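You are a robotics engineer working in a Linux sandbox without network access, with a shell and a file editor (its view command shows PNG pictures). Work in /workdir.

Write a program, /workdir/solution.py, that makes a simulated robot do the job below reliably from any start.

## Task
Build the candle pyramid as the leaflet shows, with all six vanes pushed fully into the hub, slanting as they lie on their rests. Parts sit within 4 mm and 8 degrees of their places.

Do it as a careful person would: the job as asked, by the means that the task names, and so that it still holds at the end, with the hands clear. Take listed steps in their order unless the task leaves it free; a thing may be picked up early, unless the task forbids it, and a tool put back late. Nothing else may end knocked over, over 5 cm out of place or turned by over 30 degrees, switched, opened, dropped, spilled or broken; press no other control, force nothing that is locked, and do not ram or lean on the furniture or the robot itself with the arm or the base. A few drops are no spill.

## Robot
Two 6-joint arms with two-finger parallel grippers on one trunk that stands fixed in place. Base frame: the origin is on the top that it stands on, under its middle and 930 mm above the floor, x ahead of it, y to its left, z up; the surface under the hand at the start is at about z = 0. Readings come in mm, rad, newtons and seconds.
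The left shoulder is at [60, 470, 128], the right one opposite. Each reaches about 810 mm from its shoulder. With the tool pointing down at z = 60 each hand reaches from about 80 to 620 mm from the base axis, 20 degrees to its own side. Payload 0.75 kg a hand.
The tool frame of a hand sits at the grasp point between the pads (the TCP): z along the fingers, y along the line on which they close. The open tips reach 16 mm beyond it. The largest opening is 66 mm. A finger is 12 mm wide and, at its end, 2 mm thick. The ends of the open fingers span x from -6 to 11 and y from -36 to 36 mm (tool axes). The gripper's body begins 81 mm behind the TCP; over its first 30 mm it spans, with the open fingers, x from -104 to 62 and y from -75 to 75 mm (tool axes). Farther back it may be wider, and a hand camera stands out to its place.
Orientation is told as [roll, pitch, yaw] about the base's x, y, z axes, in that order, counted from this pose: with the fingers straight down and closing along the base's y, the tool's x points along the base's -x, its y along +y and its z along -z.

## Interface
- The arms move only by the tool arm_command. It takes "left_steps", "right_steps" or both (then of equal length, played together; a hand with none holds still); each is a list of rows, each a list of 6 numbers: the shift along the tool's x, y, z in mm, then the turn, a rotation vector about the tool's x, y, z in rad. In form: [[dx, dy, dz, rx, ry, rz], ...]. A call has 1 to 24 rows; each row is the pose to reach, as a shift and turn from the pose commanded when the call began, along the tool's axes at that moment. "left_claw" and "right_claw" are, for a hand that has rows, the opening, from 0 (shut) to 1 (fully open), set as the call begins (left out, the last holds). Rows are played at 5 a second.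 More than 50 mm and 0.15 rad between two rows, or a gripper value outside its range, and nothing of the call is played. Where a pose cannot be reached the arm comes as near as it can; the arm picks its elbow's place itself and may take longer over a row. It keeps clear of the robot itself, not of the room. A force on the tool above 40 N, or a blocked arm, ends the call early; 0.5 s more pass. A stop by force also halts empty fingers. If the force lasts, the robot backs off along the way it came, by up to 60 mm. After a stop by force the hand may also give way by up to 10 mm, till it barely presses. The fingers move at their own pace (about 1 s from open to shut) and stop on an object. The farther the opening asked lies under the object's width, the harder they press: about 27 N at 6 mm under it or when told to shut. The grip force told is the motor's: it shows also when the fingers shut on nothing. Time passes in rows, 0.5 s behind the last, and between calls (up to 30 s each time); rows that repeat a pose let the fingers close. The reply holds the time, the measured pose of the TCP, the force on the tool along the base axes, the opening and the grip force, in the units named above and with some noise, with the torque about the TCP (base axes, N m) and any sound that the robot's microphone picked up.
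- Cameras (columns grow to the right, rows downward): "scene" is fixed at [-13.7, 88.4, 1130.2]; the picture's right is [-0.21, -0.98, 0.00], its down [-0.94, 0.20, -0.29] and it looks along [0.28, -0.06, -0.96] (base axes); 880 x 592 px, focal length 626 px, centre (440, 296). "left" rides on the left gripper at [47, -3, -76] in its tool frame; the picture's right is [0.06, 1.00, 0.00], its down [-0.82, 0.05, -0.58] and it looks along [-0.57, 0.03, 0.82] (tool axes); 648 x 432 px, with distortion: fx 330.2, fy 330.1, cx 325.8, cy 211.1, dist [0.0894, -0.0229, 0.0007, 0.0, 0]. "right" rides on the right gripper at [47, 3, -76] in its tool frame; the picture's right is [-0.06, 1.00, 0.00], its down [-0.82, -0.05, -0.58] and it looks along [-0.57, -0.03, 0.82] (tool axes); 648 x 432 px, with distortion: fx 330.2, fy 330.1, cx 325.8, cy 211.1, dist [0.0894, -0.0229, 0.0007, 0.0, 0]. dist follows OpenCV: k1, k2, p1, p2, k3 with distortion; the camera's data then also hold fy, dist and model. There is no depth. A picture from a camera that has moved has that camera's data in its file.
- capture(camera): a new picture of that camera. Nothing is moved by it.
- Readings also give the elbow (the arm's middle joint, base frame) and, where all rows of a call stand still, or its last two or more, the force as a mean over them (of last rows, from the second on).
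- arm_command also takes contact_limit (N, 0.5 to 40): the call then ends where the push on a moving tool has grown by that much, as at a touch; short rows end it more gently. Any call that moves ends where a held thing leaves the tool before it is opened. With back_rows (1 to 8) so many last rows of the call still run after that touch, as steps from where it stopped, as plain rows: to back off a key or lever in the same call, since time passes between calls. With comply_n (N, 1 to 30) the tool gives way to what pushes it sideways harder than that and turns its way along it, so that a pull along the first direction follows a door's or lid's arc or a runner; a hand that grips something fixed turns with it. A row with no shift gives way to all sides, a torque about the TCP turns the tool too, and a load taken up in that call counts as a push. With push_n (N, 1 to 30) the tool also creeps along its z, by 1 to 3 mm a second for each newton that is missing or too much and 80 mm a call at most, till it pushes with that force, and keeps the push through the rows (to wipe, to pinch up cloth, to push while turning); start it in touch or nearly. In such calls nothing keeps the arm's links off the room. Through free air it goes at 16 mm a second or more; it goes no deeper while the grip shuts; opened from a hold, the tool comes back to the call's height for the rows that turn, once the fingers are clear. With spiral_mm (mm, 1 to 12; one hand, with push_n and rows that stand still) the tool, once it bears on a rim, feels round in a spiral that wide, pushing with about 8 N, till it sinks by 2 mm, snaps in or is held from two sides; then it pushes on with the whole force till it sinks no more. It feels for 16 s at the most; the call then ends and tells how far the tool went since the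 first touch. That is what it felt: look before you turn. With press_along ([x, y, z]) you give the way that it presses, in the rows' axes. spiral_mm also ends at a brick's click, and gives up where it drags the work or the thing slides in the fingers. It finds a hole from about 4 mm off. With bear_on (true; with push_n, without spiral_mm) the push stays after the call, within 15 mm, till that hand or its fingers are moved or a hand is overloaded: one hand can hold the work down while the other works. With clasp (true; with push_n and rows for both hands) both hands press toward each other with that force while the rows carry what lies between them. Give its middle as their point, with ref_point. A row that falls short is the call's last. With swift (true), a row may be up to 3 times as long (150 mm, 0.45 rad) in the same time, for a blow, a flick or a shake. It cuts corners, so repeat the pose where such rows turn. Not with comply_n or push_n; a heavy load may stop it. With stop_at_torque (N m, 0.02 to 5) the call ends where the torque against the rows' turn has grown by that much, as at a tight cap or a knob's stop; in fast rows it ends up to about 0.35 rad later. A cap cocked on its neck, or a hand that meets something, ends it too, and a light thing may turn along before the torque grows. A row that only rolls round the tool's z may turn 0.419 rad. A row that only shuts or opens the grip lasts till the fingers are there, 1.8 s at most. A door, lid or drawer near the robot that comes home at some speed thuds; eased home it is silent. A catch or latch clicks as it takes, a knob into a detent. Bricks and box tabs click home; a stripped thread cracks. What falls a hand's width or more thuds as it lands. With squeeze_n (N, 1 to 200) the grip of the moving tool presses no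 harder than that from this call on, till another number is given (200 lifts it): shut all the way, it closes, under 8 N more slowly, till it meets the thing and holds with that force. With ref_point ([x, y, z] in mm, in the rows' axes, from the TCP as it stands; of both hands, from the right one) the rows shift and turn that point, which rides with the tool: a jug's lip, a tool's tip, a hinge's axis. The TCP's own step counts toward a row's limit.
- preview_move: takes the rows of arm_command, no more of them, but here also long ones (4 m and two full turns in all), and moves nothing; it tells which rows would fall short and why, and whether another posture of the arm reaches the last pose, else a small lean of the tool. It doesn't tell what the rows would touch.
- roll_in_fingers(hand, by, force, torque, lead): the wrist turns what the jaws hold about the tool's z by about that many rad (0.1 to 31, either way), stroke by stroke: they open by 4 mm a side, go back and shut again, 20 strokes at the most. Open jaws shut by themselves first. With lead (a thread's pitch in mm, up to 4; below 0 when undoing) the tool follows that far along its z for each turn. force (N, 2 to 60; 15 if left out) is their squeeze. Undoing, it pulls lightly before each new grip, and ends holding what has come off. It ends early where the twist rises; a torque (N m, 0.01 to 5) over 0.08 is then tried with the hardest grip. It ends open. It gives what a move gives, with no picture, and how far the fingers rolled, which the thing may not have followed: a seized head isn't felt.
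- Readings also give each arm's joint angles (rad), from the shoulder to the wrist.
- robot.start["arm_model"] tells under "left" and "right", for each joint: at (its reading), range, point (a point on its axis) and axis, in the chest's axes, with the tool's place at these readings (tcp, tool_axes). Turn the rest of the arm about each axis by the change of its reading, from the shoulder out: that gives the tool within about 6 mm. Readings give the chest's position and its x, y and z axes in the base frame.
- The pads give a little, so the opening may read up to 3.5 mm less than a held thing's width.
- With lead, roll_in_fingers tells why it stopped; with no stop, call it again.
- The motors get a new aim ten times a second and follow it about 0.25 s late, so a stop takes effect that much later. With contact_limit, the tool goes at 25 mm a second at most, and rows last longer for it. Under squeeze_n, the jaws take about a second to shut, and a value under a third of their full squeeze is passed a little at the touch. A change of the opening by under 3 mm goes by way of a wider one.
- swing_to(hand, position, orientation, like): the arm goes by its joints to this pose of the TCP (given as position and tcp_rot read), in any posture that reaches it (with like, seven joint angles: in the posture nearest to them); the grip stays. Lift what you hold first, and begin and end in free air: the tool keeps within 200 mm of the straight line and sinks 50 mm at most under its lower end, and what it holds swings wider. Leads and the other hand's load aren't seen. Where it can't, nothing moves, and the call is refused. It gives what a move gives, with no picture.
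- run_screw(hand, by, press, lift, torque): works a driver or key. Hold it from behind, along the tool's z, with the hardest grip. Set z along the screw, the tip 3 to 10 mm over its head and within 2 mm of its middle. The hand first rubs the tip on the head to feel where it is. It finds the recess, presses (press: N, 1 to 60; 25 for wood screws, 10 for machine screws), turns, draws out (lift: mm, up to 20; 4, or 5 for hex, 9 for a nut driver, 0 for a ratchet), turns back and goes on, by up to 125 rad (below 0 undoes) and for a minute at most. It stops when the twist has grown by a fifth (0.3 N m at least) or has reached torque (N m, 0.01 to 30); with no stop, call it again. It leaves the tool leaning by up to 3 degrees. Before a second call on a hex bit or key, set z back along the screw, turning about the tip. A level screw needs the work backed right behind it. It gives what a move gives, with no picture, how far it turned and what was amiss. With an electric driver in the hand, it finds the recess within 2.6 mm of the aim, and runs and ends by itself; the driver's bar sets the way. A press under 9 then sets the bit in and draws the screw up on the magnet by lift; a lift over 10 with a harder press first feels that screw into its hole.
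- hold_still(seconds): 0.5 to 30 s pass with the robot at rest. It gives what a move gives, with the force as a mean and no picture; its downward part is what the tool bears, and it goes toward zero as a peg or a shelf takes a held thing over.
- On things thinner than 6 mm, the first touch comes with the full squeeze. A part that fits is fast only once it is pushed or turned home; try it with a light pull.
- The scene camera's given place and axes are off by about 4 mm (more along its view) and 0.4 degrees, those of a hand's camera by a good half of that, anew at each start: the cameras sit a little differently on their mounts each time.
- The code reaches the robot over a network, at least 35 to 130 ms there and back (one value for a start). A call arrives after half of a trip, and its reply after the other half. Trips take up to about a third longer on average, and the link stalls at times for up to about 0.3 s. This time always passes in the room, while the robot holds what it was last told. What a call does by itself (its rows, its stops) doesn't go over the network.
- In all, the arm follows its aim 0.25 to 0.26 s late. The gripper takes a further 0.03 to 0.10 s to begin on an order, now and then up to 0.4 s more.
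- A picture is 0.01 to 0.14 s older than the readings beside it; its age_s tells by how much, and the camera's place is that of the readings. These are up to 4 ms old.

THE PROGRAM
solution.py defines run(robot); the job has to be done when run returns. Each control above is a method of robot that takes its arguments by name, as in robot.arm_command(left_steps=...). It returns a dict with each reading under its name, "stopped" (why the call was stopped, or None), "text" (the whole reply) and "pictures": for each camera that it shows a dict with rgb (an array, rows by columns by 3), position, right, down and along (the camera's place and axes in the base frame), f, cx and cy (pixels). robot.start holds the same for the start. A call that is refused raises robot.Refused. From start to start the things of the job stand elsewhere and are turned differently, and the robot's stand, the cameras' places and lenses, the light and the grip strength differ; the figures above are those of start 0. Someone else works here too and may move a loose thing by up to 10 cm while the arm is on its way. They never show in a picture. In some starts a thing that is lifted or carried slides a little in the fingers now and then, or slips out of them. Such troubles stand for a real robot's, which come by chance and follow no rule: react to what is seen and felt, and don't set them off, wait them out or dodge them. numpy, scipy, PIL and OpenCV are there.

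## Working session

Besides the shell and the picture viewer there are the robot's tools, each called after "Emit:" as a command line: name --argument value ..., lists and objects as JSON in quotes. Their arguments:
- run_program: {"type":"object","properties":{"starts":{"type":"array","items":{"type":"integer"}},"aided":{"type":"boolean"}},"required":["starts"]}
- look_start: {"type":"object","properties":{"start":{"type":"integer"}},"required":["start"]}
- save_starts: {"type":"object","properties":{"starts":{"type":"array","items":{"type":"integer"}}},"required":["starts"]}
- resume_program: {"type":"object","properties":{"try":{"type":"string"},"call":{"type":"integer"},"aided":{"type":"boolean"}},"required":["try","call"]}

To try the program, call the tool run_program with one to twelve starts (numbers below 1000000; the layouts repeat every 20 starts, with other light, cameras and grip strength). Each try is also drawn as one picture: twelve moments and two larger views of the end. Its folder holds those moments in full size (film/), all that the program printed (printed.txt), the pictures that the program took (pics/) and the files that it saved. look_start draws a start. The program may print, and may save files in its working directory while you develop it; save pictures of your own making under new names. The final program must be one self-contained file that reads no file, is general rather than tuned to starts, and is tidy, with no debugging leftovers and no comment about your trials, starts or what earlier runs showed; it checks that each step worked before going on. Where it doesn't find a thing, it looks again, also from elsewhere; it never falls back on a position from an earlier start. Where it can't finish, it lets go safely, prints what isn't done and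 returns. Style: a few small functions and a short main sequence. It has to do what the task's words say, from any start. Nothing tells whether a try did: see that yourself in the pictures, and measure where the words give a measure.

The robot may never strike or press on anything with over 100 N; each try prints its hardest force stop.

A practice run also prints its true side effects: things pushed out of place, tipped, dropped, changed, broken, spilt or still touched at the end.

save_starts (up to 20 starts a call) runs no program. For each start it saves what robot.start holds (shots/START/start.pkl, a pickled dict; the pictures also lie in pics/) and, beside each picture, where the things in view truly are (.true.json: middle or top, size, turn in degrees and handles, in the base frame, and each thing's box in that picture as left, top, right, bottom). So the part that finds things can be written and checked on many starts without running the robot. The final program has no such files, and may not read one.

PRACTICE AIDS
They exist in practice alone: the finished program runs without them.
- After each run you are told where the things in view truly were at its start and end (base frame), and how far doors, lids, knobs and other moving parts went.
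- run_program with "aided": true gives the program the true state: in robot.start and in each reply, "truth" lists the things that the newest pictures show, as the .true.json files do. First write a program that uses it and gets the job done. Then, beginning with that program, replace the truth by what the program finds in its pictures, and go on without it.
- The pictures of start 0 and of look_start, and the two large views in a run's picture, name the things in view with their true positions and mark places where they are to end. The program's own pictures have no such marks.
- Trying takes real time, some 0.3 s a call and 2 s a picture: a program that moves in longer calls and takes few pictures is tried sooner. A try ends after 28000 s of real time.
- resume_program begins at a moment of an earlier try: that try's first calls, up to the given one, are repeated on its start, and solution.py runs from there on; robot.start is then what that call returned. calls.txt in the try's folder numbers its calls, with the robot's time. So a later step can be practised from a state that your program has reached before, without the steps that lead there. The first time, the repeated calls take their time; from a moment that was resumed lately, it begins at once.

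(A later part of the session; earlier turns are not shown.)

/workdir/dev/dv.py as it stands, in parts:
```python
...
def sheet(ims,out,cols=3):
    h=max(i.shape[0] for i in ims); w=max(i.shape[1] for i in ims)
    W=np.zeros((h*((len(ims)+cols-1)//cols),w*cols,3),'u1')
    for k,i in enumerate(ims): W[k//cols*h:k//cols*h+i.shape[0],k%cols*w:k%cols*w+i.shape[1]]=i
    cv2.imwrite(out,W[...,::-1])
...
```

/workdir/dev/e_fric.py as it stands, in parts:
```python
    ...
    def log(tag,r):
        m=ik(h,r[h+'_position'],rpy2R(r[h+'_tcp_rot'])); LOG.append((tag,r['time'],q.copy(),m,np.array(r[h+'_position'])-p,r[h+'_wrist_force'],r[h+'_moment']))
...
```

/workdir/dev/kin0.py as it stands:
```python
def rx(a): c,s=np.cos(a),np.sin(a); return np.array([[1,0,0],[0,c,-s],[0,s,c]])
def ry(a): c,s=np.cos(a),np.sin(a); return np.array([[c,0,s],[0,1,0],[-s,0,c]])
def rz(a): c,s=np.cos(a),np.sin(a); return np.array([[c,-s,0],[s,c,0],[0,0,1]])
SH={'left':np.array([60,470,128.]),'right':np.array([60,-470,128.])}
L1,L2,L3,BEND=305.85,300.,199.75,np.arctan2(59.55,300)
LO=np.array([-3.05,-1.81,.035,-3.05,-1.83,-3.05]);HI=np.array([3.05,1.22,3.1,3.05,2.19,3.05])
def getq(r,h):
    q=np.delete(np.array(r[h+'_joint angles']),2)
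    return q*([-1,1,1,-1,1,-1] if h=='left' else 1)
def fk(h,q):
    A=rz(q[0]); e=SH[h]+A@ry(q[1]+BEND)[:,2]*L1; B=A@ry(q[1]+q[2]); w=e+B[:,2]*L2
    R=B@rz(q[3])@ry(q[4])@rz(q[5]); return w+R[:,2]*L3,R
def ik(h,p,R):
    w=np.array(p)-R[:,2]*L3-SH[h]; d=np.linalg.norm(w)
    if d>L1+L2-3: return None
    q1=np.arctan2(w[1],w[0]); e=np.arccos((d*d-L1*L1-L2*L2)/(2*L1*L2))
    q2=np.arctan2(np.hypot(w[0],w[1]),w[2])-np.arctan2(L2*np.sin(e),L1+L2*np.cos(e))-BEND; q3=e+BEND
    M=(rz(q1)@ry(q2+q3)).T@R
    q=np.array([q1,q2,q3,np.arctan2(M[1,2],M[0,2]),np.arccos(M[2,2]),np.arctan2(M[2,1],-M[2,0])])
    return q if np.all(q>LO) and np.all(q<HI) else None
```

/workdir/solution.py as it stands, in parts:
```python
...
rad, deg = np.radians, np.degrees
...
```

Emit:
run_program --starts '[3,17]'

```text
start 3: the program ran to its end; ended at 99 s after 80 calls; force stops 0; side effects: none; picture: runs/008_start3/film.png
truly, at the start (base frame, mm): green turntable middle [115.0, 219.0, 79.0], turned 13.0 degrees; carol singer middle [146.0, 86.0, 30.0], turned 136.0 degrees; carol singer middle [386.0, -128.0, 22.0], turned 86.0 degrees; carol singer middle [444.0, -58.0, 42.0], turned 84.0 degrees; turned pillar middle [220.0, 385.0, 81.0], turned -90.0 degrees; turned pillar middle [280.0, 385.0, 81.0], turned -90.0 degrees; turned pillar middle [340.0, 385.0, 81.0], turned -90.0 degrees; turned pillar middle [400.0, 385.0, 81.0], turned -90.0 degrees; roof cross middle [422.0, 255.0, 18.0], turned -45.0 degrees; vane hub middle [447.0, -366.0, 20.0], turned 15.0 degrees; pyramid vane middle [209.0, -145.0, 30.0], turned -91.0 degrees; pyramid vane middle [209.0, -277.0, 30.0], turned -91.0 degrees; pyramid vane middle [279.0, -145.0, 30.0], turned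 -91.0 degrees; pyramid vane middle [279.0, -277.0, 30.0], turned -91.0 degrees; pyramid vane middle [349.0, -145.0, 30.0], turned -90.0 degrees; pyramid vane middle [349.0, -277.0, 30.0], turned -91.0 degrees
truly, at the end (base frame, mm): green turntable middle [115.0, 219.0, 79.0], turned 13.0 degrees; carol singer middle [146.0, 86.0, 30.0], turned 136.0 degrees; carol singer middle [386.0, -128.0, 22.0], turned 86.0 degrees; carol singer middle [444.0, -58.0, 42.0], turned 84.0 degrees; turned pillar middle [220.0, 385.0, 81.0], turned -90.0 degrees; turned pillar middle [280.0, 385.0, 81.0], turned -90.0 degrees; turned pillar middle [340.0, 385.0, 81.0], turned -90.0 degrees; turned pillar middle [400.0, 385.0, 81.0], turned -90.0 degrees; roof cross middle [422.0, 255.0, 18.0], turned -45.0 degrees; vane hub middle [447.0, -366.0, 20.0], turned 15.0 degrees; pyramid vane middle [209.0, -145.0, 30.0], turned -91.0 degrees; pyramid vane middle [209.0, -277.0, 30.0], turned -91.0 degrees; pyramid vane middle [279.0, -145.0, 30.0], turned -91.0 degrees; pyramid vane middle [349.0, -145.0, 30.0], turned -90.0 degrees; pyramid vane middle [349.0, -277.0, 30.0], turned -91.0 degrees; pyramid base middle [310.0, 40.0, 27.0], turned -90.0 degrees
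time: 3.2
left_position: [302.5, 448.5, 295.6]
left_tcp_rot: [0.003, 0.016, 0.002]
left_wrist_force: [6.7, -2.1, 4.2]
left_moment: [0.06, -0.03, 0.14]
left_gripper_width: 65.8
left_gripper_force: 0.0
left_joint angles: [0.089, -0.347, 0.0, 1.7, -0.002, 1.806, 0.091]
left_elbow: [14.3, 472.4, 432.0]
right_position: [300.7, -31.2, 195.7]
right_tcp_rot: [0.001, -0.335, 1.037]
right_wrist_force: [0.6, 0.9, 3.9]
right_moment: [-0.04, 0.21, -0.1]
right_gripper_width: 66.2
right_gripper_force: 0.1
right_joint angles: [1.073, 0.262, 0.0, 1.37, -0.012, 1.176, 0.038]
right_elbow: [123.3, -350.7, 400.1]
chest position: [-0.2, 0.2, 127.8]
chest axes: [[1.0, 0.0, 0.0], [0.0, 1.0, 0.0], [0.0, 0.0, 1.0]]

start 17: the program ran to its end; ended at 63 s after 23 calls; force stops 0; side effects: none; picture: runs/008_start17/film.png
truly, at the start (base frame, mm): green turntable middle [240.0, 245.0, 94.0], turned -90.0 degrees; carol singer middle [442.0, -8.0, 42.0], turned -49.0 degrees; carol singer middle [260.0, -384.0, 30.0], turned -173.0 degrees; carol singer middle [402.0, -212.0, 42.0], turned 157.0 degrees; turned pillar middle [220.0, 385.0, 81.0], turned -90.0 degrees; turned pillar middle [280.0, 385.0, 81.0], turned -90.0 degrees; turned pillar middle [340.0, 385.0, 81.0], turned -90.0 degrees; turned pillar middle [400.0, 385.0, 81.0], turned -90.0 degrees; roof cross middle [422.0, 255.0, 18.0], turned -45.0 degrees; vane hub middle [133.0, -205.0, 20.0], turned -20.0 degrees; pyramid vane middle [209.0, -145.0, 30.0], turned -91.0 degrees; pyramid vane middle [209.0, -277.0, 30.0], turned -91.0 degrees; pyramid vane middle [279.0, -145.0, 30.0], turned -91.0 degrees; pyramid vane middle [279.0, -277.0, 30.0], turned -91.0 degrees; pyramid vane middle [349.0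, -145.0, 30.0], turned -91.0 degrees; pyramid vane middle [349.0, -277.0, 30.0], turned -91.0 degrees
truly, at the end (base frame, mm): green turntable middle [240.0, 245.0, 94.0], turned -90.0 degrees; carol singer middle [442.0, -8.0, 42.0], turned -49.0 degrees; carol singer middle [402.0, -212.0, 42.0], turned 157.0 degrees; turned pillar middle [220.0, 385.0, 81.0], turned -90.0 degrees; turned pillar middle [280.0, 385.0, 81.0], turned -90.0 degrees; turned pillar middle [340.0, 385.0, 81.0], turned -90.0 degrees; turned pillar middle [400.0, 385.0, 81.0], turned -90.0 degrees; roof cross middle [422.0, 255.0, 18.0], turned -45.0 degrees; vane hub middle [133.0, -205.0, 20.0], turned -20.0 degrees; pyramid vane middle [209.0, -145.0, 30.0], turned -91.0 degrees; pyramid vane middle [209.0, -277.0, 30.0], turned -91.0 degrees; pyramid vane middle [279.0, -145.0, 30.0], turned -91.0 degrees; pyramid vane middle [279.0, -277.0, 30.0], turned -91.0 degrees; pyramid vane middle [349.0, -145.0, 30.0], turned -91.0 degrees; pyramid vane middle [349.0, -277.0, 30.0], turned -91.0 degrees; pyramid base middle [310.0, 40.0, 27.0], turned -90.0 degrees
time: 3.1
left_position: [302.0, 448.7, 295.9]
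left_tcp_rot: [0.002, 0.014, -0.002]
left_wrist_force: [6.0, -1.0, 4.2]
left_moment: [0.02, -0.11, 0.12]
left_gripper_width: 66.0
left_gripper_force: 0.0
left_joint angles: [0.089, -0.349, 0.0, 1.7, 0.0, 1.805, 0.086]
left_elbow: [13.9, 471.4, 430.2]
right_position: [301.5, -31.4, 195.4]
right_tcp_rot: [0.003, -0.335, 1.037]
right_wrist_force: [2.5, 3.1, 2.3]
right_moment: [0.0, 0.16, -0.12]
right_gripper_width: 66.1
right_gripper_force: 0.1
right_joint angles: [1.07, 0.264, 0.0, 1.368, -0.007, 1.176, 0.033]
right_elbow: [125.5, -351.7, 403.7]
chest position: [0.1, -0.1, 128.1]
chest axes: [[1.0, 0.0, 0.0], [0.0, 1.0, 0.0], [0.0, 0.0, 1.0]]
```

```bash
cd /workdir && cat dev/dump.py; python3 - <<'EOF'
import pickle,numpy as np
np.set_printoptions(precision=2,suppress=True,linewidth=200)
for s in (17,3):
    L=pickle.load(open(f'runs/008_start{s}/log.pkl','rb'))
    m0=None
    for tag,t,q,m,p,F,M in L:
        if tag=='dith' or m0 is None: m0=m
        print(tag,'%.1f'%t,np.degrees(m-q),p,np.degrees(m-m0) if s==3 else '')
EOF
```

```text
import pickle,sys,cv2,os
L=pickle.load(open(sys.argv[1],'rb')); os.makedirs(sys.argv[2],exist_ok=True)
for i,e in enumerate(L):
    cv2.imwrite(f"{sys.argv[2]}/{i:02d}_{e['tag']}_{e['h'][0]}.png",e['pic']['rgb'][...,::-1])
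rep 5.3 [-0.24  0.47  0.35  0.13 -0.01  0.01] [ 1.2 -1.4 -6.3] 
rep 7.4 [-0.24  0.51  0.23  0.13  0.06  0.01] [ 1.3 -1.2 -6. ] 
rep 9.6 [-0.24  0.55  0.17  0.17  0.2  -0.12] [ 1.1 -1.3 -6.1] 
rep 11.7 [-0.26  0.49  0.18  0.13  0.01 -0.17] [ 1.6 -1.  -5.5] 
rep 14.0 [-0.21  0.5  -0.01  0.11  0.09 -0.12] [ 1.5 -0.4 -4.4] 
shift 16.2 [-0.16  0.55  0.23 -0.03 -0.09 -0.02] [ 1.4 -0.6 -6.2] 
shift 18.4 [-0.16  0.58  0.06  0.07  0.05 -0.17] [ 1.6 -0.3 -5.5] 
shift 20.5 [-0.11  0.52  0.26  0.06  0.02 -0.11] [ 1.3 -0.7 -6.3] 
shift 22.7 [-0.11  0.54  0.54  0.1  -0.16 -0.23] [ 1.4 -1.  -8. ] 
shift 24.8 [-0.07  0.52  0.47  0.08 -0.08 -0.19] [ 1.5 -0.9 -7.5] 
shift 27.0 [ 0.    0.42  0.25  0.05  0.02 -0.11] [ 1.6 -0.3 -5.3] 
slow 30.9 [-0.21  0.67  0.12  0.14  0.12 -0.34] [ 1.2 -0.7 -6.8] 
slow 34.9 [-0.21  0.64  0.41  0.14 -0.07 -0.34] [ 1.  -1.1 -8.1] 
slow 38.9 [-0.19  0.7  -0.19  0.13  0.29 -0.33] [ 1.4 -0.1 -5.3] 
slow 42.8 [-0.18  0.73 -0.01  0.12  0.09 -0.3 ] [ 1.3  0.  -6.4] 
dith 46.2 [ 0.07  1.18  0.33  0.01 -0.02  0.09] [ -0.5   0.5 -12.4] 
dith 49.5 [ 0.04  0.92  0.9   0.22 -0.02 -0.05] [ -2.6  -1.4 -14.5] 
dith 53.1 [ 0.09  1.2   0.81 -0.24 -0.29  0.17] [ -1.7  -0.5 -16.9] 
dith 56.5 [-0.01  1.03  0.93 -0.15  0.    0.07] [ -2.6  -2.2 -17.3] 
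dith 59.8 [-0.11  1.12  0.91 -0.15  0.29 -0.1 ] [ -2.9  -3.3 -19.1] 
dith 63.2 [-0.03  1.02  0.62 -0.    0.13 -0.11] [ -3.8  -1.4 -17. ] 
dith 6.6 [ 0.04  0.84  0.95 -0.22 -0.06  0.15] [ -0.8  -2.2 -13.3] [0. 0. 0. 0. 0. 0.]
j0 7.7 [-0.01  0.85  0.91 -0.22 -0.03  0.16] [ -0.8  -2.1 -13.2] [ 0.01  0.02 -0.04 -0.    0.03  0.01]
j0 8.7 [-0.08  0.86  0.88 -0.22 -0.01  0.14] [ -0.7  -2.1 -13.1] [-0.01  0.02 -0.07  0.    0.05 -0.01]
j0 9.8 [-0.14  0.88  0.84 -0.22  0.02  0.15] [ -0.7  -2.  -13. ] [ 0.    0.04 -0.12  0.    0.08 -0.  ]
j0 10.8 [-0.2   0.88  0.82 -0.22  0.03  0.15] [ -0.7  -2.  -12.9] [ 0.    0.04 -0.13  0.    0.09 -0.  ]
j0 11.8 [-0.22  0.87  0.73 -0.22  0.41  0.18] [ -1.4  -2.7 -12.7] [ 0.03  0.03 -0.22 -0.    0.48  0.03]
j0 12.9 [-0.27  0.9   0.65 -0.22  0.47  0.19] [ -1.4  -2.5 -12.5] [ 0.05  0.06 -0.3  -0.    0.53  0.04]
j0 13.9 [-0.31  0.87  0.6  -0.13  0.43  0.07] [ -1.7  -2.  -11.9] [ 0.07  0.04 -0.36  0.08  0.49 -0.08]
j0 15.0 [-0.26  0.88  0.53 -0.13  0.49  0.06] [ -2.5  -1.5 -11.6] [ 0.18  0.04 -0.42  0.09  0.55 -0.09]
j0 16.0 [-0.31  0.92  0.46 -0.13  0.53  0.08] [ -2.5  -1.3 -11.5] [ 0.19  0.08 -0.49  0.08  0.59 -0.07]
j0 17.0 [-0.36  0.86  0.55 -0.14  0.38  0.09] [ -2.5  -1.2 -11.4] [ 0.2   0.02 -0.4   0.08  0.44 -0.06]
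j0 18.1 [-0.25  0.86  0.58 -0.14  0.34  0.09] [ -3.8  -0.5 -11.6] [ 0.37  0.02 -0.37  0.08  0.4  -0.07]
j0 19.1 [-0.28  0.87  0.52 -0.11  0.33 -0.  ] [ -4.   -0.1 -11.3] [ 0.4   0.03 -0.43  0.1   0.39 -0.15]
dith 22.6 [-0.15  0.99  0.97 -0.16 -0.18 -0.22] [  0.7  -2.5 -14.6] [0. 0. 0. 0. 0. 0.]
j1 23.6 [-0.14  0.9   0.93 -0.16 -0.15 -0.21] [  0.7  -2.4 -14.5] [ 0.01  0.02 -0.04 -0.    0.03  0.01]
j1 24.6 [-0.17  0.77  0.88 -0.12  0.22 -0.31] [  0.3  -3.4 -14.3] [-0.02 -0.02 -0.09  0.04  0.39 -0.09]
j1 25.7 [-0.18  0.69  0.81 -0.12  0.27 -0.31] [  0.4  -3.3 -14.1] [-0.03  0.01 -0.16  0.04  0.44 -0.1 ]
j1 26.7 [-0.2   0.62  0.77 -0.05  0.23 -0.36] [  0.5  -3.  -14. ] [-0.04  0.03 -0.21  0.1   0.4  -0.14]
j1 27.8 [-0.15  0.53  0.77 -0.09  0.1  -0.25] [  0.5  -2.5 -14. ] [-0.    0.04 -0.2   0.07  0.27 -0.03]
j1 28.8 [-0.15  0.46  0.74 -0.09  0.04 -0.24] [  0.6  -2.2 -14. ] [ 0.    0.07 -0.23  0.06  0.21 -0.02]
j1 29.9 [-0.16  0.37  0.71 -0.01 -0.17 -0.34] [  0.9  -1.4 -13.7] [-0.01  0.08 -0.26  0.14  0.   -0.12]
j1 30.9 [-0.18  0.63  0.66  0.01  0.32 -0.36] [  0.4  -2.4 -17. ] [-0.03  0.44 -0.31  0.17  0.5  -0.15]
j1 31.9 [-0.18  0.55  0.6   0.02  0.36 -0.37] [  0.5  -2.3 -16.9] [-0.03  0.46 -0.37  0.17  0.53 -0.15]
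j1 33.0 [-0.16  0.43  0.66  0.01  0.21 -0.34] [  0.5  -2.  -16.9] [-0.01  0.44 -0.31  0.16  0.38 -0.13]
j1 34.0 [-0.15  0.32  0.75 -0.07 -0.16 -0.3 ] [  1.   -1.3 -17. ] [ 0.    0.43 -0.22  0.09  0.01 -0.08]
j1 35.0 [-0.13  0.43  0.74 -0.06  0.04 -0.29] [  0.7  -1.6 -19. ] [ 0.02  0.65 -0.23  0.09  0.22 -0.07]
dith 38.5 [ 0.03  0.97  1.1   0.17 -0.07 -0.01] [ -2.   -2.  -15.4] [0. 0. 0. 0. 0. 0.]
j2 39.5 [0.06 0.95 0.97 0.04 0.1  0.07] [ -2.1  -2.5 -15.2] [ 0.03 -0.03 -0.03 -0.13  0.17  0.08]
j2 40.6 [0.07 0.96 0.82 0.03 0.03 0.08] [ -1.9  -2.1 -14.9] [ 0.03 -0.01 -0.07 -0.14  0.09  0.09]
j2 41.6 [0.04 0.96 0.72 0.04 0.03 0.05] [ -1.7  -2.2 -14.9] [ 0.01 -0.01 -0.08 -0.13  0.09  0.05]
j2 42.6 [ 0.07  0.91  0.74  0.02 -0.39  0.09] [ -1.5  -1.3 -14.8] [ 0.04 -0.06  0.04 -0.15 -0.32  0.1 ]
j2 43.7 [ 0.08  0.89  0.7   0.02 -0.42  0.1 ] [ -1.6  -1.4 -14.9] [ 0.05 -0.08  0.1  -0.15 -0.35  0.11]
j2 44.7 [ 0.05  0.92  0.58 -0.05 -0.09 -0.01] [ -1.7  -2.5 -15.4] [ 0.02 -0.06  0.08 -0.22 -0.02 -0.  ]
j2 45.8 [ 0.08  0.91  0.51 -0.1  -0.11  0.15] [ -1.8  -2.5 -15.5] [ 0.05 -0.06  0.11 -0.27 -0.04  0.15]
j2 46.8 [ 0.08  0.94  0.37 -0.1  -0.09  0.14] [ -1.7  -2.4 -15.5] [ 0.05 -0.04  0.07 -0.26 -0.03  0.15]
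j2 47.9 [ 0.06  0.95  0.58 -0.09 -0.3   0.12] [ -1.8  -2.9 -17.3] [ 0.02 -0.03  0.38 -0.25 -0.23  0.13]
j2 48.9 [ 0.05  0.91  0.81 -0.09 -0.6   0.12] [ -1.9  -3.2 -18.8] [ 0.02 -0.06  0.72 -0.25 -0.53  0.12]
j2 49.9 [ 0.05  0.94  0.68 -0.03 -0.19 -0.02] [ -2.6  -4.2 -19.2] [ 0.01 -0.04  0.68 -0.2  -0.12 -0.01]
j2 51.0 [ 0.08  0.92  0.81 -0.08 -0.23  0.14] [ -3.1  -4.8 -20.5] [ 0.05 -0.05  0.92 -0.25 -0.17  0.15]
dith 54.4 [-0.23  1.    0.99 -0.15 -0.38 -0.24] [  1.6  -2.3 -14.6] [0. 0. 0. 0. 0. 0.]
j3 55.5 [-0.23  1.    0.99 -0.21 -0.38 -0.24] [  1.6  -2.3 -14.6] [0. 0. 0. 0. 0. 0.]
j3 56.5 [-0.27  1.    0.96  0.26 -0.25 -0.37] [  0.2  -1.9 -14.6] [-0.03  0.   -0.03  0.54  0.13 -0.14]
j3 57.5 [-0.27  1.    0.96  0.2  -0.25 -0.37] [  0.2  -1.9 -14.6] [-0.03  0.   -0.03  0.54  0.13 -0.14]
j3 58.6 [-0.25  0.96  1.    0.14 -0.25 -0.36] [  0.   -2.  -14.5] [-0.02 -0.04  0.01  0.53  0.13 -0.12]
j3 59.6 [-0.24  0.95  1.    0.08 -0.24 -0.34] [ -0.1  -2.  -14.4] [-0.01 -0.05  0.01  0.53  0.14 -0.11]
j3 60.6 [-0.23  0.97  0.96  0.01 -0.21 -0.34] [ -0.1  -1.9 -14.3] [ 0.   -0.03 -0.03  0.53  0.17 -0.1 ]
j3 61.7 [-0.19  0.96  0.97 -0.06 -0.21 -0.29] [ -0.4  -1.8 -14.3] [ 0.04 -0.04 -0.02  0.51  0.16 -0.05]
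j3 62.7 [-0.18  0.94  0.97 -0.12 -0.2  -0.28] [ -0.5  -1.8 -14.2] [ 0.05 -0.05 -0.02  0.51  0.18 -0.04]
j3 63.8 [-0.16  0.93  0.94  0.19 -0.11 -0.24] [ -1.8  -1.3 -14. ] [ 0.07 -0.06 -0.06  0.88  0.27 -0.  ]
j3 64.8 [-0.15  0.92  0.93  0.12 -0.09 -0.23] [ -1.9  -1.3 -13.9] [ 0.09 -0.08 -0.06  0.88  0.28  0.01]
j3 65.8 [-0.14  0.94  0.87  0.06 -0.05 -0.22] [ -1.9  -1.2 -13.7] [ 0.09 -0.06 -0.12  0.87  0.33  0.02]
j3 66.9 [-0.14  0.94  0.87  0.   -0.05 -0.22] [ -1.9  -1.2 -13.7] [ 0.09 -0.06 -0.12  0.87  0.33  0.02]
dith 70.3 [-0.01  1.04  1.02  0.11 -0.39 -0.03] [ -0.8  -1.  -15.1] [0. 0. 0. 0. 0. 0.]
j4 71.4 [-0.01  1.03  0.98  0.11 -0.42 -0.03] [ -0.8  -1.  -14.9] [ 0.   -0.   -0.03  0.    0.04 -0.  ]
j4 72.4 [-0.    1.03  1.    0.11 -0.48 -0.02] [ -0.9  -1.  -14.9] [ 0.01 -0.01 -0.02 -0.    0.03  0.01]
j4 73.5 [-0.06  1.01  1.03  0.25 -0.55 -0.13] [ -0.9  -1.1 -14.9] [-0.05 -0.03  0.01  0.14  0.02 -0.1 ]
j4 74.5 [-0.06  1.    1.01  0.26 -0.14 -0.13] [ -1.7  -2.4 -15.3] [-0.04 -0.04 -0.    0.15  0.49 -0.1 ]
j4 75.5 [-0.04  1.03  0.94  0.19 -0.15 -0.08] [ -1.6  -2.3 -15.1] [-0.02 -0.01 -0.08  0.08  0.55 -0.05]
j4 76.6 [-0.04  1.03  0.92  0.19 -0.19 -0.08] [ -1.6  -2.3 -15. ] [-0.02 -0.01 -0.1   0.08  0.56 -0.05]
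j4 77.6 [-0.04  1.02  0.9   0.19 -0.23 -0.08] [ -1.6  -2.3 -14.9] [-0.02 -0.01 -0.11  0.08  0.58 -0.05]
j4 78.7 [-0.04  1.02  0.9   0.19 -0.29 -0.08] [ -1.6  -2.3 -14.9] [-0.02 -0.01 -0.11  0.08  0.58 -0.05]
j4 79.7 [-0.04  1.02  0.89  0.19 -0.33 -0.08] [ -1.6  -2.3 -14.8] [-0.02 -0.02 -0.13  0.08  0.6  -0.05]
j4 80.7 [-0.05  1.    0.9   0.21  0.02 -0.1 ] [ -2.2  -3.6 -15.1] [-0.04 -0.04 -0.12  0.1   1.02 -0.08]
j4 81.8 [-0.05  0.92  1.01  0.21 -0.19 -0.1 ] [ -2.2  -3.6 -15. ] [-0.04 -0.11 -0.01  0.1   0.86 -0.07]
j4 82.8 [-0.04  0.91  1.02  0.2  -0.36 -0.09] [ -2.1  -3.3 -14.8] [-0.03 -0.13  0.    0.09  0.76 -0.06]
dith 86.3 [-0.02  1.02  0.85  0.13 -0.21 -0.26] [ -0.8  -1.  -14.1] [0. 0. 0. 0. 0. 0.]
j5 87.3 [-0.02  1.02  0.85  0.13 -0.21 -0.36] [ -0.8  -1.  -14.1] [0. 0. 0. 0. 0. 0.]
j5 88.3 [-0.02  1.02  0.85  0.13 -0.21 -0.46] [ -0.8  -1.  -14.1] [0. 0. 0. 0. 0. 0.]
j5 89.6 [-0.05  1.    0.86  0.38 -0.21 -0.3 ] [ -1.3  -0.8 -14. ] [-0.03 -0.02  0.01  0.25  0.    0.26]
j5 90.6 [-0.    1.01  0.85  0.11 -0.19 -0.26] [ -0.9  -1.  -14. ] [ 0.02 -0.01 -0.   -0.02  0.01  0.4 ]
j5 91.7 [-0.    1.01  0.85  0.11 -0.19 -0.36] [ -0.9  -1.  -14. ] [ 0.02 -0.01 -0.   -0.02  0.01  0.4 ]
j5 92.7 [-0.    1.01  0.85  0.11 -0.19 -0.46] [ -0.9  -1.  -14. ] [ 0.02 -0.01 -0.   -0.02  0.01  0.4 ]
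j5 93.7 [-0.    1.01  0.85  0.11 -0.19 -0.56] [ -0.9  -1.  -14. ] [ 0.02 -0.01 -0.   -0.02  0.01  0.4 ]
j5 94.8 [ 0.    0.98  0.89  0.11 -0.21 -0.65] [ -1.   -1.1 -14. ] [ 0.02 -0.04  0.04 -0.02  0.    0.41]
j5 95.8 [ 0.02  1.02  0.8   0.42 -0.11 -0.53] [ -2.   -0.5 -13.9] [ 0.04 -0.   -0.05  0.29  0.09  0.63]
j5 96.9 [-0.01  0.93  0.97  0.16 -0.24 -0.5 ] [ -1.2  -1.3 -14. ] [ 0.01 -0.1   0.12  0.03 -0.03  0.76]
j5 97.9 [-0.01  0.92  0.95  0.16 -0.22 -0.6 ] [ -1.2  -1.3 -13.9] [ 0.01 -0.1   0.1   0.03 -0.01  0.76]
j5 98.9 [-0.    0.9   0.99  0.16 -0.23 -0.7 ] [ -1.3  -1.4 -13.9] [ 0.02 -0.12  0.14  0.03 -0.02  0.77]
```

```bash
cd /workdir && sed -n '/^def run/,$p' runs/005_start17/solution.py; sed -n '/^def run/,$p' runs/006_start17/solution.py; ls runs/005* runs/006*; cat dev/t7.py
```

```text
def run(robot):
    h='right'; LOG=[]
    K=lambda q: pose(*fk(h,q))
    robot.swing_to(hand='left',position=[300,450,300],orientation=[0,0,0])
    for p,R in (([300,-30,200],toolR(60,20)),([250,-250,120],toolR(0,0))):
        q=ik(h,p,R); cmd=K(q)
        r=robot.swing_to(hand=h,position=p,orientation=[float(x) for x in R2rpy(R)])
        def log(tag,r):
            m=ik(h,r[h+'_position'],rpy2R(r[h+'_tcp_rot'])); LOG.append((tag,r['time'],q.copy(),m,getq(r,h),r[h+'_wrist_force'],r[h+'_moment']))
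        log('swing',r)
        def to(qs,tag):
            nonlocal cmd,q
            r=robot.arm_command(right_steps=[offset(cmd,K(x)).tolist() for x in qs]); q=qs[-1]; cmd=K(q); log(tag,r)
        log('hold',robot.hold_still(seconds=1)); log('hold',robot.hold_still(seconds=3))
        d=rad([.1,.2,.2,.1,.1,.2])
        for s in (1,-1):
            for i in range(13): to([q+s*d],'step%d'%s)
            log('hold',robot.hold_still(seconds=2))
        for s in (1,-1,1,-1):
            to([q+s*d*15],'big%d'%s); log('hold',robot.hold_still(seconds=.5))
        for s in (1,-1):
            to([q+s*d*15*(i+1)/6 for i in range(6)],'ramp%d'%s); log('hold',robot.hold_still(seconds=.5))
    pickle.dump(LOG,open('log.pkl','wb'))
def run(robot):
    h='right'; LOG=[]
    K=lambda q: pose(*fk(h,q))
    robot.swing_to(hand='left',position=[300,450,300],orientation=[0,0,0])
    for p,R in (([300,-30,200],toolR(60,20)),([250,-250,120],toolR(0,0))):
        q=ik(h,p,R); cmd=K(q)
        r=robot.swing_to(hand=h,position=p,orientation=[float(x) for x in R2rpy(R)])
        def log(tag,r):
            m=ik(h,r[h+'_position'],rpy2R(r[h+'_tcp_rot'])); LOG.append((tag,r['time'],q.copy(),m,getq(r,h),r[h+'_wrist_force'],r[h+'_moment']))
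        log('swing',r)
        def to(qs,tag):
            nonlocal cmd,q
            r=robot.arm_command(right_steps=[offset(cmd,K(x)).tolist() for x in qs]); q=qs[-1]; cmd=K(q); log(tag,r)
        log('hold',robot.hold_still(seconds=1)); log('hold',robot.hold_still(seconds=3))
        d=rad([.1,.2,.2,.1,.1,.2])
        for s in (1,-1):
            for i in range(13): to([q+s*d],'step%d'%s)
            log('hold',robot.hold_still(seconds=2))
        for s in (1,-1,1,-1):
            to([q+s*d*10],'big%d'%s); log('hold',robot.hold_still(seconds=.5))
        for s in (1,-1):
            to([q+s*d*10*(i+1)/6 for i in range(6)],'ramp%d'%s); log('hold',robot.hold_still(seconds=.5))
    pickle.dump(LOG,open('log.pkl','wb'))
runs/005_start17:
calls.txt
film
film.png
pics
printed.txt
solution.py

runs/005_start3:
calls.txt
film
film.png
pics
printed.txt
solution.py

runs/006_start17:
calls.txt
film
film.png
log.pkl
pics
printed.txt
solution.py

runs/006_start3:
calls.txt
film
film.png
log.pkl
pics
printed.txt
solution.py
exec(open('/workdir/dev/dv.py').read())
exec(open('/workdir/dev/kin0.py').read())
L=pickle.load(open('runs/004_start17/log.pkl','rb'))
rows=[]
for e in L:
    r=e['r'];h=e['h']
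    if 'qcmd' not in r or e['tag']=='grip': continue
    q=getq(r,h); K=lambda q: pose(*fk(h,q))
    J=np.array([offset(K(q),K(q+1e-6*d))/1e-6 for d in np.eye(6)]).T; R=K(q)[:3,:3]
    tau=J.T@np.r_[R.T@r[h+'_wrist_force']/1000,R.T@r[h+'_moment']]
    A=rz(q[0]); u=A@ry(q[1]+BEND)[:,2]; v=A@ry(q[1]+q[2])[:,2]; w=R[:,2]; rr=A[:,0]
    rows.append((h,tau,deg(q-r['qcmd']),[u@rr,v@rr,w@rr,R[:,0]@rr,np.cross(w,-Z)@v,np.cross(w,-Z)@(R@J[3:,4])],offset(K(q),read_pose(r,h))))
for h in ('right','left'):
    d=[x for x in rows if x[0]==h]; tau=np.array([x[1] for x in d]); lag=np.array([x[2] for x in d]); G=np.array([x[3] for x in d])
    print(h,'fk check',np.abs([x[4] for x in d]).max(0))
    for j,cols in enumerate([[],[0,1,2],[1,2],[4],[5],[]]):
        A=np.c_[tau[:,j],G[:,cols]]; c=np.linalg.lstsq(A,lag[:,j],rcond=None)[0]
        print(' j',j,c,'res',(lag[:,j]-A@c).std().round(3),'tau',np.sort(tau[:,j]))
```

```bash
cd /workdir && python3 - <<'EOF'
import pickle
L=pickle.load(open('runs/004_start17/log.pkl','rb'))
print([(i,e['tag'],e['h'][0]) for i,e in enumerate(L)])
EOF
ls /tmp/*.pkl /tmp/*.png | head -50
```

```text
[(0, 'base', 'r'), (1, 'base', 'r'), (2, 'base', 'r'), (3, 'base', 'r'), (4, 'base', 'r'), (5, 'base', 'r'), (6, 'base', 'r'), (7, 'base', 'r'), (8, 'base', 'r'), (9, 'base', 'r'), (10, 'vane', 'r'), (11, 'vane', 'r'), (12, 'vane', 'r'), (13, 'vane', 'r'), (14, 'vane', 'r'), (15, 'vane', 'r'), (16, 'vane', 'r'), (17, 'vane', 'r'), (18, 'rack', 'r'), (19, 'singer', 'r'), (20, 'hub', 'r'), (21, 'hub', 'r'), (22, 'fing', 'r'), (23, 'fing', 'r'), (24, 'fing', 'r'), (25, 'fing', 'r'), (26, 'fing', 'r'), (27, 'base', 'l'), (28, 'base', 'l'), (29, 'base', 'l'), (30, 'base', 'l'), (31, 'base', 'l'), (32, 'base', 'l'), (33, 'base', 'l'), (34, 'cross', 'l'), (35, 'cross',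 'l'), (36, 'cross', 'l'), (37, 'tt', 'l'), (38, 'tt', 'l'), (39, 'tt', 'l'), (40, 'pillar', 'l'), (41, 'pillar', 'l'), (42, 'grip', 'r'), (43, 'grip', 'r'), (44, 'grip', 'r')]
/tmp/a.png
/tmp/hands.pkl
/tmp/kin.pkl
/tmp/leaf.png
/tmp/m0.png
/tmp/m1.png
/tmp/m2.png
/tmp/m3.png
/tmp/m4.png
```

```bash
cd /workdir && export OMP_NUM_THREADS=1 && cat > dev/t8.py <<'EOF'
exec(open('/workdir/dev/dv.py').read())
exec(open('/workdir/dev/kin0.py').read())
L=pickle.load(open('runs/004_start17/log.pkl','rb'))
print(L[0].keys(), L[0]['r'].keys())
for e in L[:42:2]:
    r=e['r'];h=e['h']
    q=getq(r,h); A=rz(q[0]); u=A@ry(q[1]+BEND)[:,2]; v=A@ry(q[1]+q[2])[:,2]; w=fk(h,q)[1][:,2]; rr=A[:,0]
    print(h[0],deg(q-r['qcmd']),np.array([u@rr,v@rr,w@rr]))
ims=[L[i]['pic']['rgb'] for i in (42,43,44)]
sheet(ims,'/tmp/a.png',2)
EOF
python3 dev/t8.py; sed -n '/^def run/,$p' runs/004_start17/solution.py | head -50
```

```text
dict_keys(['h', 'tag', 'r', 'pic']) dict_keys(['stopped', 'time', 'left_position', 'left_tcp_rot', 'left_wrist_force', 'left_mean force', 'left_moment', 'left_gripper_width', 'left_gripper_force', 'left_joint angles', 'left_elbow', 'right_position', 'right_tcp_rot', 'right_wrist_force', 'right_mean force', 'right_moment', 'right_gripper_width', 'right_gripper_force', 'right_joint angles', 'right_elbow', 'chest position', 'chest axes', 'cmd', 'qcmd'])
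r [-0.12  0.48  1.04 -0.17  0.04  0.58] [ 0.67  0.99 -0.03]
r [ 0.23  1.92  0.19  0.   -0.14  0.22] [ 0.61  1.   -0.03]
r [ 0.38  1.56 -0.16  0.2   0.56  0.14] [0.32 0.92 0.31]
r [-0.2   1.21  0.03 -0.55  0.3   0.47] [0.07 0.86 0.47]
r [-0.27  0.65  0.73  0.24  0.32 -0.52] [0.59 1.   0.02]
r [-0.17  0.33  0.2  -0.16 -0.13 -0.1 ] [ 0.39  0.89 -0.08]
r [-0.34  1.11  0.1   0.23 -0.02  0.41] [0.18 0.86 0.15]
r [-0.41  0.48  0.76 -0.17  0.34 -0.64] [0.41 0.92 0.01]
r [-0.31  0.33  0.22 -0.16  0.02  0.11] [0.41 0.93 0.14]
r [ 0.26  0.46  0.12 -0.28  0.01  0.15] [0.53 0.96 0.07]
r [-0.08  0.18 -0.04 -0.46  0.04  0.24] [-0.22  0.74  0.37]
def run(robot):
    B=np.array([310,40,0.])
    def cap(h,r,tag):
        if r is None: return
        c=robot.capture(camera=h)
        LOG.append(dict(h=h,tag=tag,r={k:v for k,v in r.items() if k not in('pictures','text')},pic=c['pictures'][h]))
    def go(h,p,R):
        q=ik(h,p,R)
        if q is None: print('no ik',p); return None
        try:
            r=robot.swing_to(hand=h,position=[float(x) for x in p],orientation=[float(x) for x in R2rpy(R)])
        except robot.Refused as e:
            print('refused',p,e); return None
        if r['stopped']: print(r['stopped'])
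        r=robot.hold_still(seconds=0.5); r['cmd']=(np.array(p),R); r['qcmd']=q
        return r
    def view(h,tgt,az,down,dist,tag,up=False):
        p,R=cam_pose(B+tgt,az,down,dist)
        if up: go(h,[p[0],p[1],max(p[2],190)],R)
        r=go(h,p,R)
        if r: cap(h,r,tag); print(tag,np.round(p),np.round(np.degrees(getq(r,h)-r['qcmd']),2))
        if up: go(h,[p[0],p[1],max(p[2],190)],R)
    go('left',[300,450,300],toolR(0,0))
    h='right'
    for az,down,dist in [(60,55,200),(30,55,260),(90,55,260),(0,60,230),(60,35,250),(90,75,220),(30,75,180),(120,60,200),(60,25,300),(-30,60,250),(150,65,250),(60,50,330),(10,45,330),(90,45,330)]:
        view(h,[0,0,30],az,down,dist,'base')
    for az,down,dist in [(90,60,150),(0,60,150),(45,45,170),(135,60,160),(-45,65,170),(180,65,170),(-90,65,170)]:
        view(h,[-31,-175,30],az,down,dist,'vane',up=az in (180,-90))
    view(h,[-101,-165,26],20,25,150,'vane',True)
    view(h,[130,-130,26],60,50,200,'rack',True)
    view(h,[132,-48,45],70,30,200,'singer',True)
    view(h,[-177,-245,22],90,30,140,'hub',True)
    view(h,[-177,-245,22],45,65,140,'hub',True)
    view(h,[-50,-424,35],10,20,140,'singer',True)
    r=go(h,[330,-300,250],toolR(0,0)); 
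    for o in (.66,.33,.15,0,1):
        r=robot.arm_command(right_steps=[[0]*6]*7,right_claw=o); cap(h,r,'fing')
    h='left'
    for az,down,dist in [(-60,55,330),(-30,55,300),(-90,55,330),(-60,35,400),(-60,70,280),(0,60,300),(-120,60,300)]:
        view(h,[0,0,30],az,down,dist,'base')
    for az,down,dist in [(-60,65,280),(0,65,280),(-120,65,280)]:
        view(h,[112,215,24],az,down,dist,'cross')
    for az,down,dist in [(-90,50,290),(-30,55,280),(-135,55,280)]:
        view(h,[-70,205,60],az,down,dist,'tt')
    view(h,[30,345,90],-90,45,220,'pillar')
    view(h,[90,345,90],-60,15,160,'pillar',True)
    go(h,[300,200,300],toolR(-60,10))
    r=go('right',[300,-130,300],toolR(85,52))
    r=go('left',[300,80,270],toolR(-70,0)); cap('right',r,'grip')
    r=go('left',[300,80,270],toolR(20,0)); cap('right',r,'grip')Traceback (most recent call last):
  File "/workdir/dev/t8.py", line 8, in <module>
    print(h[0],deg(q-r['qcmd']),np.array([u@rr,v@rr,w@rr]))
                     ~^^^^^^^^
KeyError: 'qcmd'
```

View /tmp/a.png

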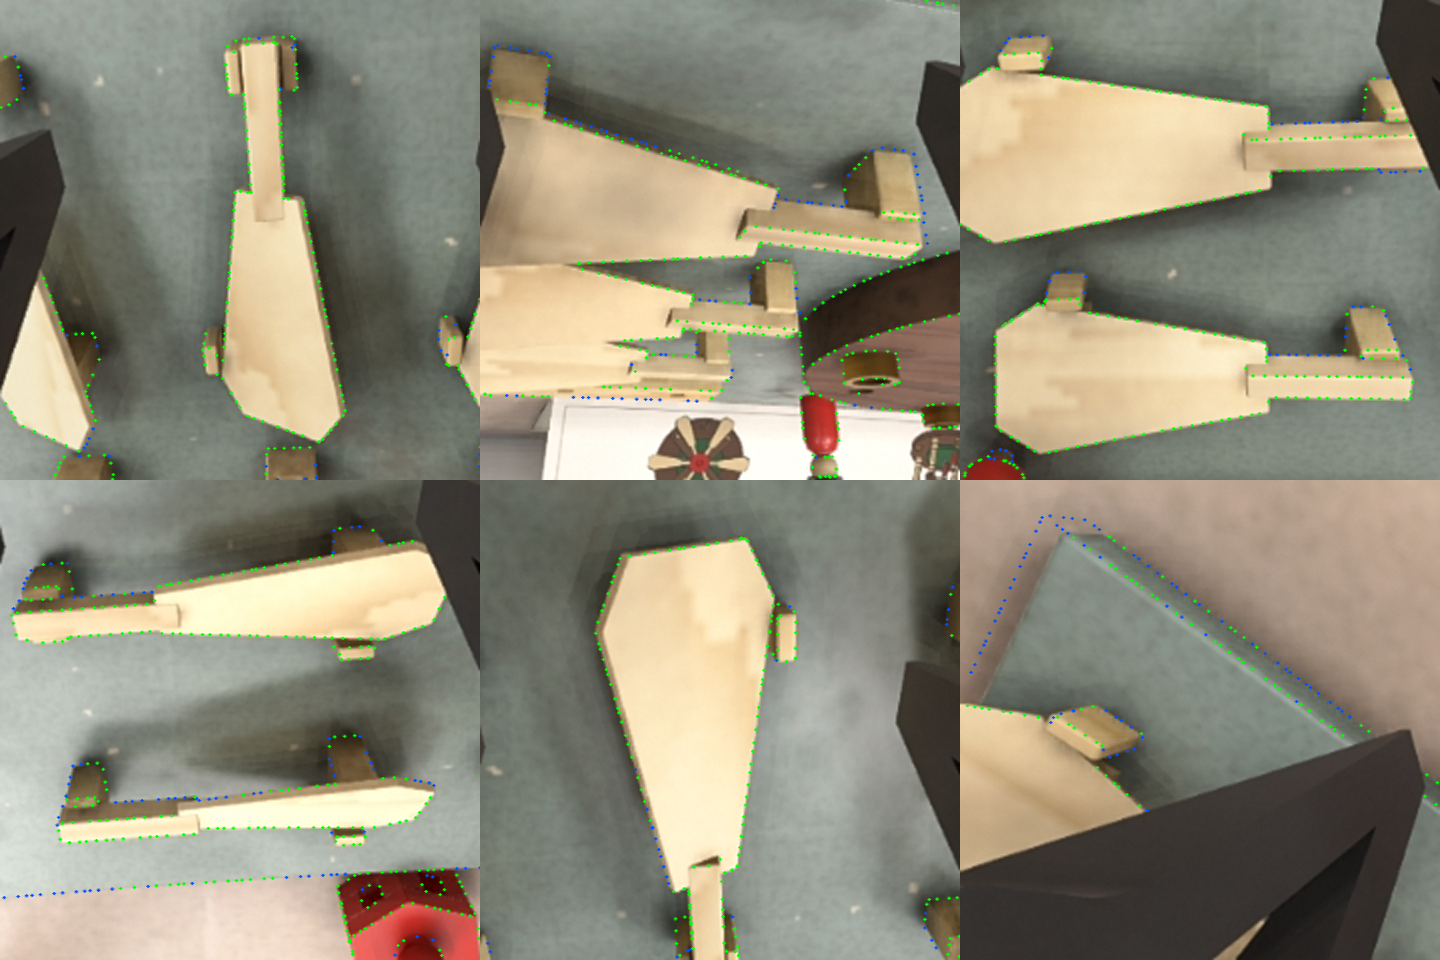

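```bash
cd /workdir && export OMP_NUM_THREADS=1 && cat > dev/t8.py <<'EOF'
exec(open('/workdir/dev/dv.py').read())
exec(open('/workdir/dev/kin0.py').read())
L=pickle.load(open('runs/004_start17/log.pkl','rb'))
L=[e for e in L]
rows=[]
for e in L[:42]:
    r=e['r'];h=e['h']
    if 'qcmd' not in r: continue
    q=getq(r,h); A=rz(q[0]); u=A@ry(q[1]+BEND)[:,2]; v=A@ry(q[1]+q[2])[:,2]; w=fk(h,q)[1][:,2]; rr=A[:,0]
    rows.append((h,q,deg(q-r['qcmd']),np.array([u@rr,v@rr,w@rr])))
for a,b in zip(rows,rows[1:]):
    if a[0]==b[0] and b[0]=='left' or a[0]==b[0] and rows.index(a)<14 if False else a[0]==b[0]: print(b[0][0],np.sign(b[1]-a[1]).astype(int)[:5],b[2],b[3])
ims=[L[i]['pic']['rgb'] for i in (42,43,44)]
sheet(ims,'/tmp/a.png',2)
EOF
python3 dev/t8.py
```

```text
r [ 1 -1 -1  1  1] [-0.23  1.95  0.95  0.17  0.04 -0.26] [ 0.64  1.   -0.05]
r [-1 -1  1 -1 -1] [ 0.23  1.92  0.19  0.   -0.14  0.22] [ 0.61  1.   -0.03]
r [ 1  1 -1  1  1] [-0.24  0.69  0.97 -0.16 -0.28 -0.35] [ 0.82  0.99 -0.05]
r [-1 -1  1 -1 -1] [ 0.38  1.56 -0.16  0.2   0.56  0.14] [0.32 0.92 0.31]
r [-1  1 -1 -1  1] [ 0.25  0.62  0.83 -0.08  0.25  0.21] [ 0.81  1.   -0.07]
r [ 1 -1  1 -1 -1] [-0.2   1.21  0.03 -0.55  0.3   0.47] [0.07 0.86 0.47]
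r [-1  1 -1  1  1] [ 0.39  0.25  1.27 -0.31 -0.19  0.25] [0.31 1.   0.06]
r [ 1  1 -1 -1  1] [-0.27  0.65  0.73  0.24  0.32 -0.52] [0.59 1.   0.02]
r [-1 -1  1  1 -1] [ 0.39  1.61 -0.08 -0.32  0.2   0.33] [0.33 0.99 0.1 ]
r [ 1  1  1 -1 -1] [-0.17  0.33  0.2  -0.16 -0.13 -0.1 ] [ 0.39  0.89 -0.08]
r [ 1  1 -1  1 -1] [-0.28  0.45  0.91 -0.07 -0.09 -0.6 ] [ 0.4   0.89 -0.07]
r [ 1 -1  1 -1 -1] [-0.34  1.11  0.1   0.23 -0.02  0.41] [0.18 0.86 0.15]
r [-1  1 -1 -1  1] [ 0.23  0.27  1.16  0.15 -0.19  0.24] [ 0.4   0.91 -0.03]
r [ 1  1 -1  1  0] [-0.41  0.48  0.76 -0.17  0.34 -0.64] [0.41 0.92 0.01]
r [-1  1 -1 -1 -1] [ 0.31  0.39 -0.03  0.22  0.23 -0.22] [0.41 0.93 0.09]
r [ 1  1  0  1 -1] [-0.31  0.33  0.22 -0.16  0.02  0.11] [0.41 0.93 0.14]
r [ 1 -1  1 -1 -1] [-0.28  0.16 -0.05  0.53  0.02 -0.34] [0.24 0.73 0.17]
r [-1  1 -1  1  1] [ 0.26  0.46  0.12 -0.28  0.01  0.15] [0.53 0.96 0.07]
r [ 0 -1  1  1 -1] [-0.05  0.55 -0.26 -0.2   0.67  0.14] [0.51 0.92 0.36]
r [ 1 -1  1  1 -1] [-0.08  0.18 -0.04 -0.46  0.04  0.24] [-0.22  0.74  0.37]
r [ 1  1 -1 -1  1] [-0.4   0.22 -0.05  0.03  0.02  0.09] [ 0.12  0.82 -0.16]
l [-1  1 -1 -1 -1] [ 0.12  0.3   1.09 -0.11  0.01  0.6 ] [ 0.32  1.   -0.02]
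l [ 1 -1 -1  1  1] [-0.26  1.28  1.06  0.11 -0.2  -0.48] [ 0.29  1.   -0.04]
l [-1 -1  1 -1 -1] [ 0.43  0.44  0.33  0.01 -0.01  0.66] [-0.41  1.    0.33]
l [-1  1 -1  1  1] [0.   0.62 0.77 0.07 0.02 0.21] [ 0.6   1.   -0.28]
l [-1 -1  1 -1 -1] [0.24 1.79 0.02 0.19 0.17 0.63] [ 0.55  1.   -0.06]
l [ 1  0  1  1 -1] [-0.3   1.67  0.26 -0.03  0.08 -0.31] [ 0.55  1.   -0.06]
l [ 1 -1  1  1 -1] [-0.18  1.22  0.13  0.07  0.06  0.39] [ 0.28  0.99 -0.17]
l [-1  0  1 -1  0] [0.33 1.1  0.41 0.27 0.17 0.54] [ 0.28  0.99 -0.17]
l [ 1  1 -1  1 -1] [-0.31  0.36  1.03  0.06  0.08 -0.28] [ 0.41  1.   -0.01]
l [ 1 -1  1 -1  1] [-0.3   0.65  0.03  0.32 -0.04  0.35] [-0.33  1.    0.02]
l [-1 -1  1  1  1] [ 0.46  0.67  0.19 -0.11  0.03  0.54] [-0.36  1.   -0.02]
l [ 1  1 -1  1 -1] [-0.37  0.27  1.04  0.17 -0.08 -0.56] [-0.    1.   -0.02]
l [ 1 -1  1 -1 -1] [-0.25  0.87  0.24  0.09 -0.03  0.38] [-0.02  0.98 -0.05]
l [ 1  1  1 -1 -1] [-0.09  0.2  -0.16  0.62  0.26 -0.6 ] [0.05 0.81 0.11]
```

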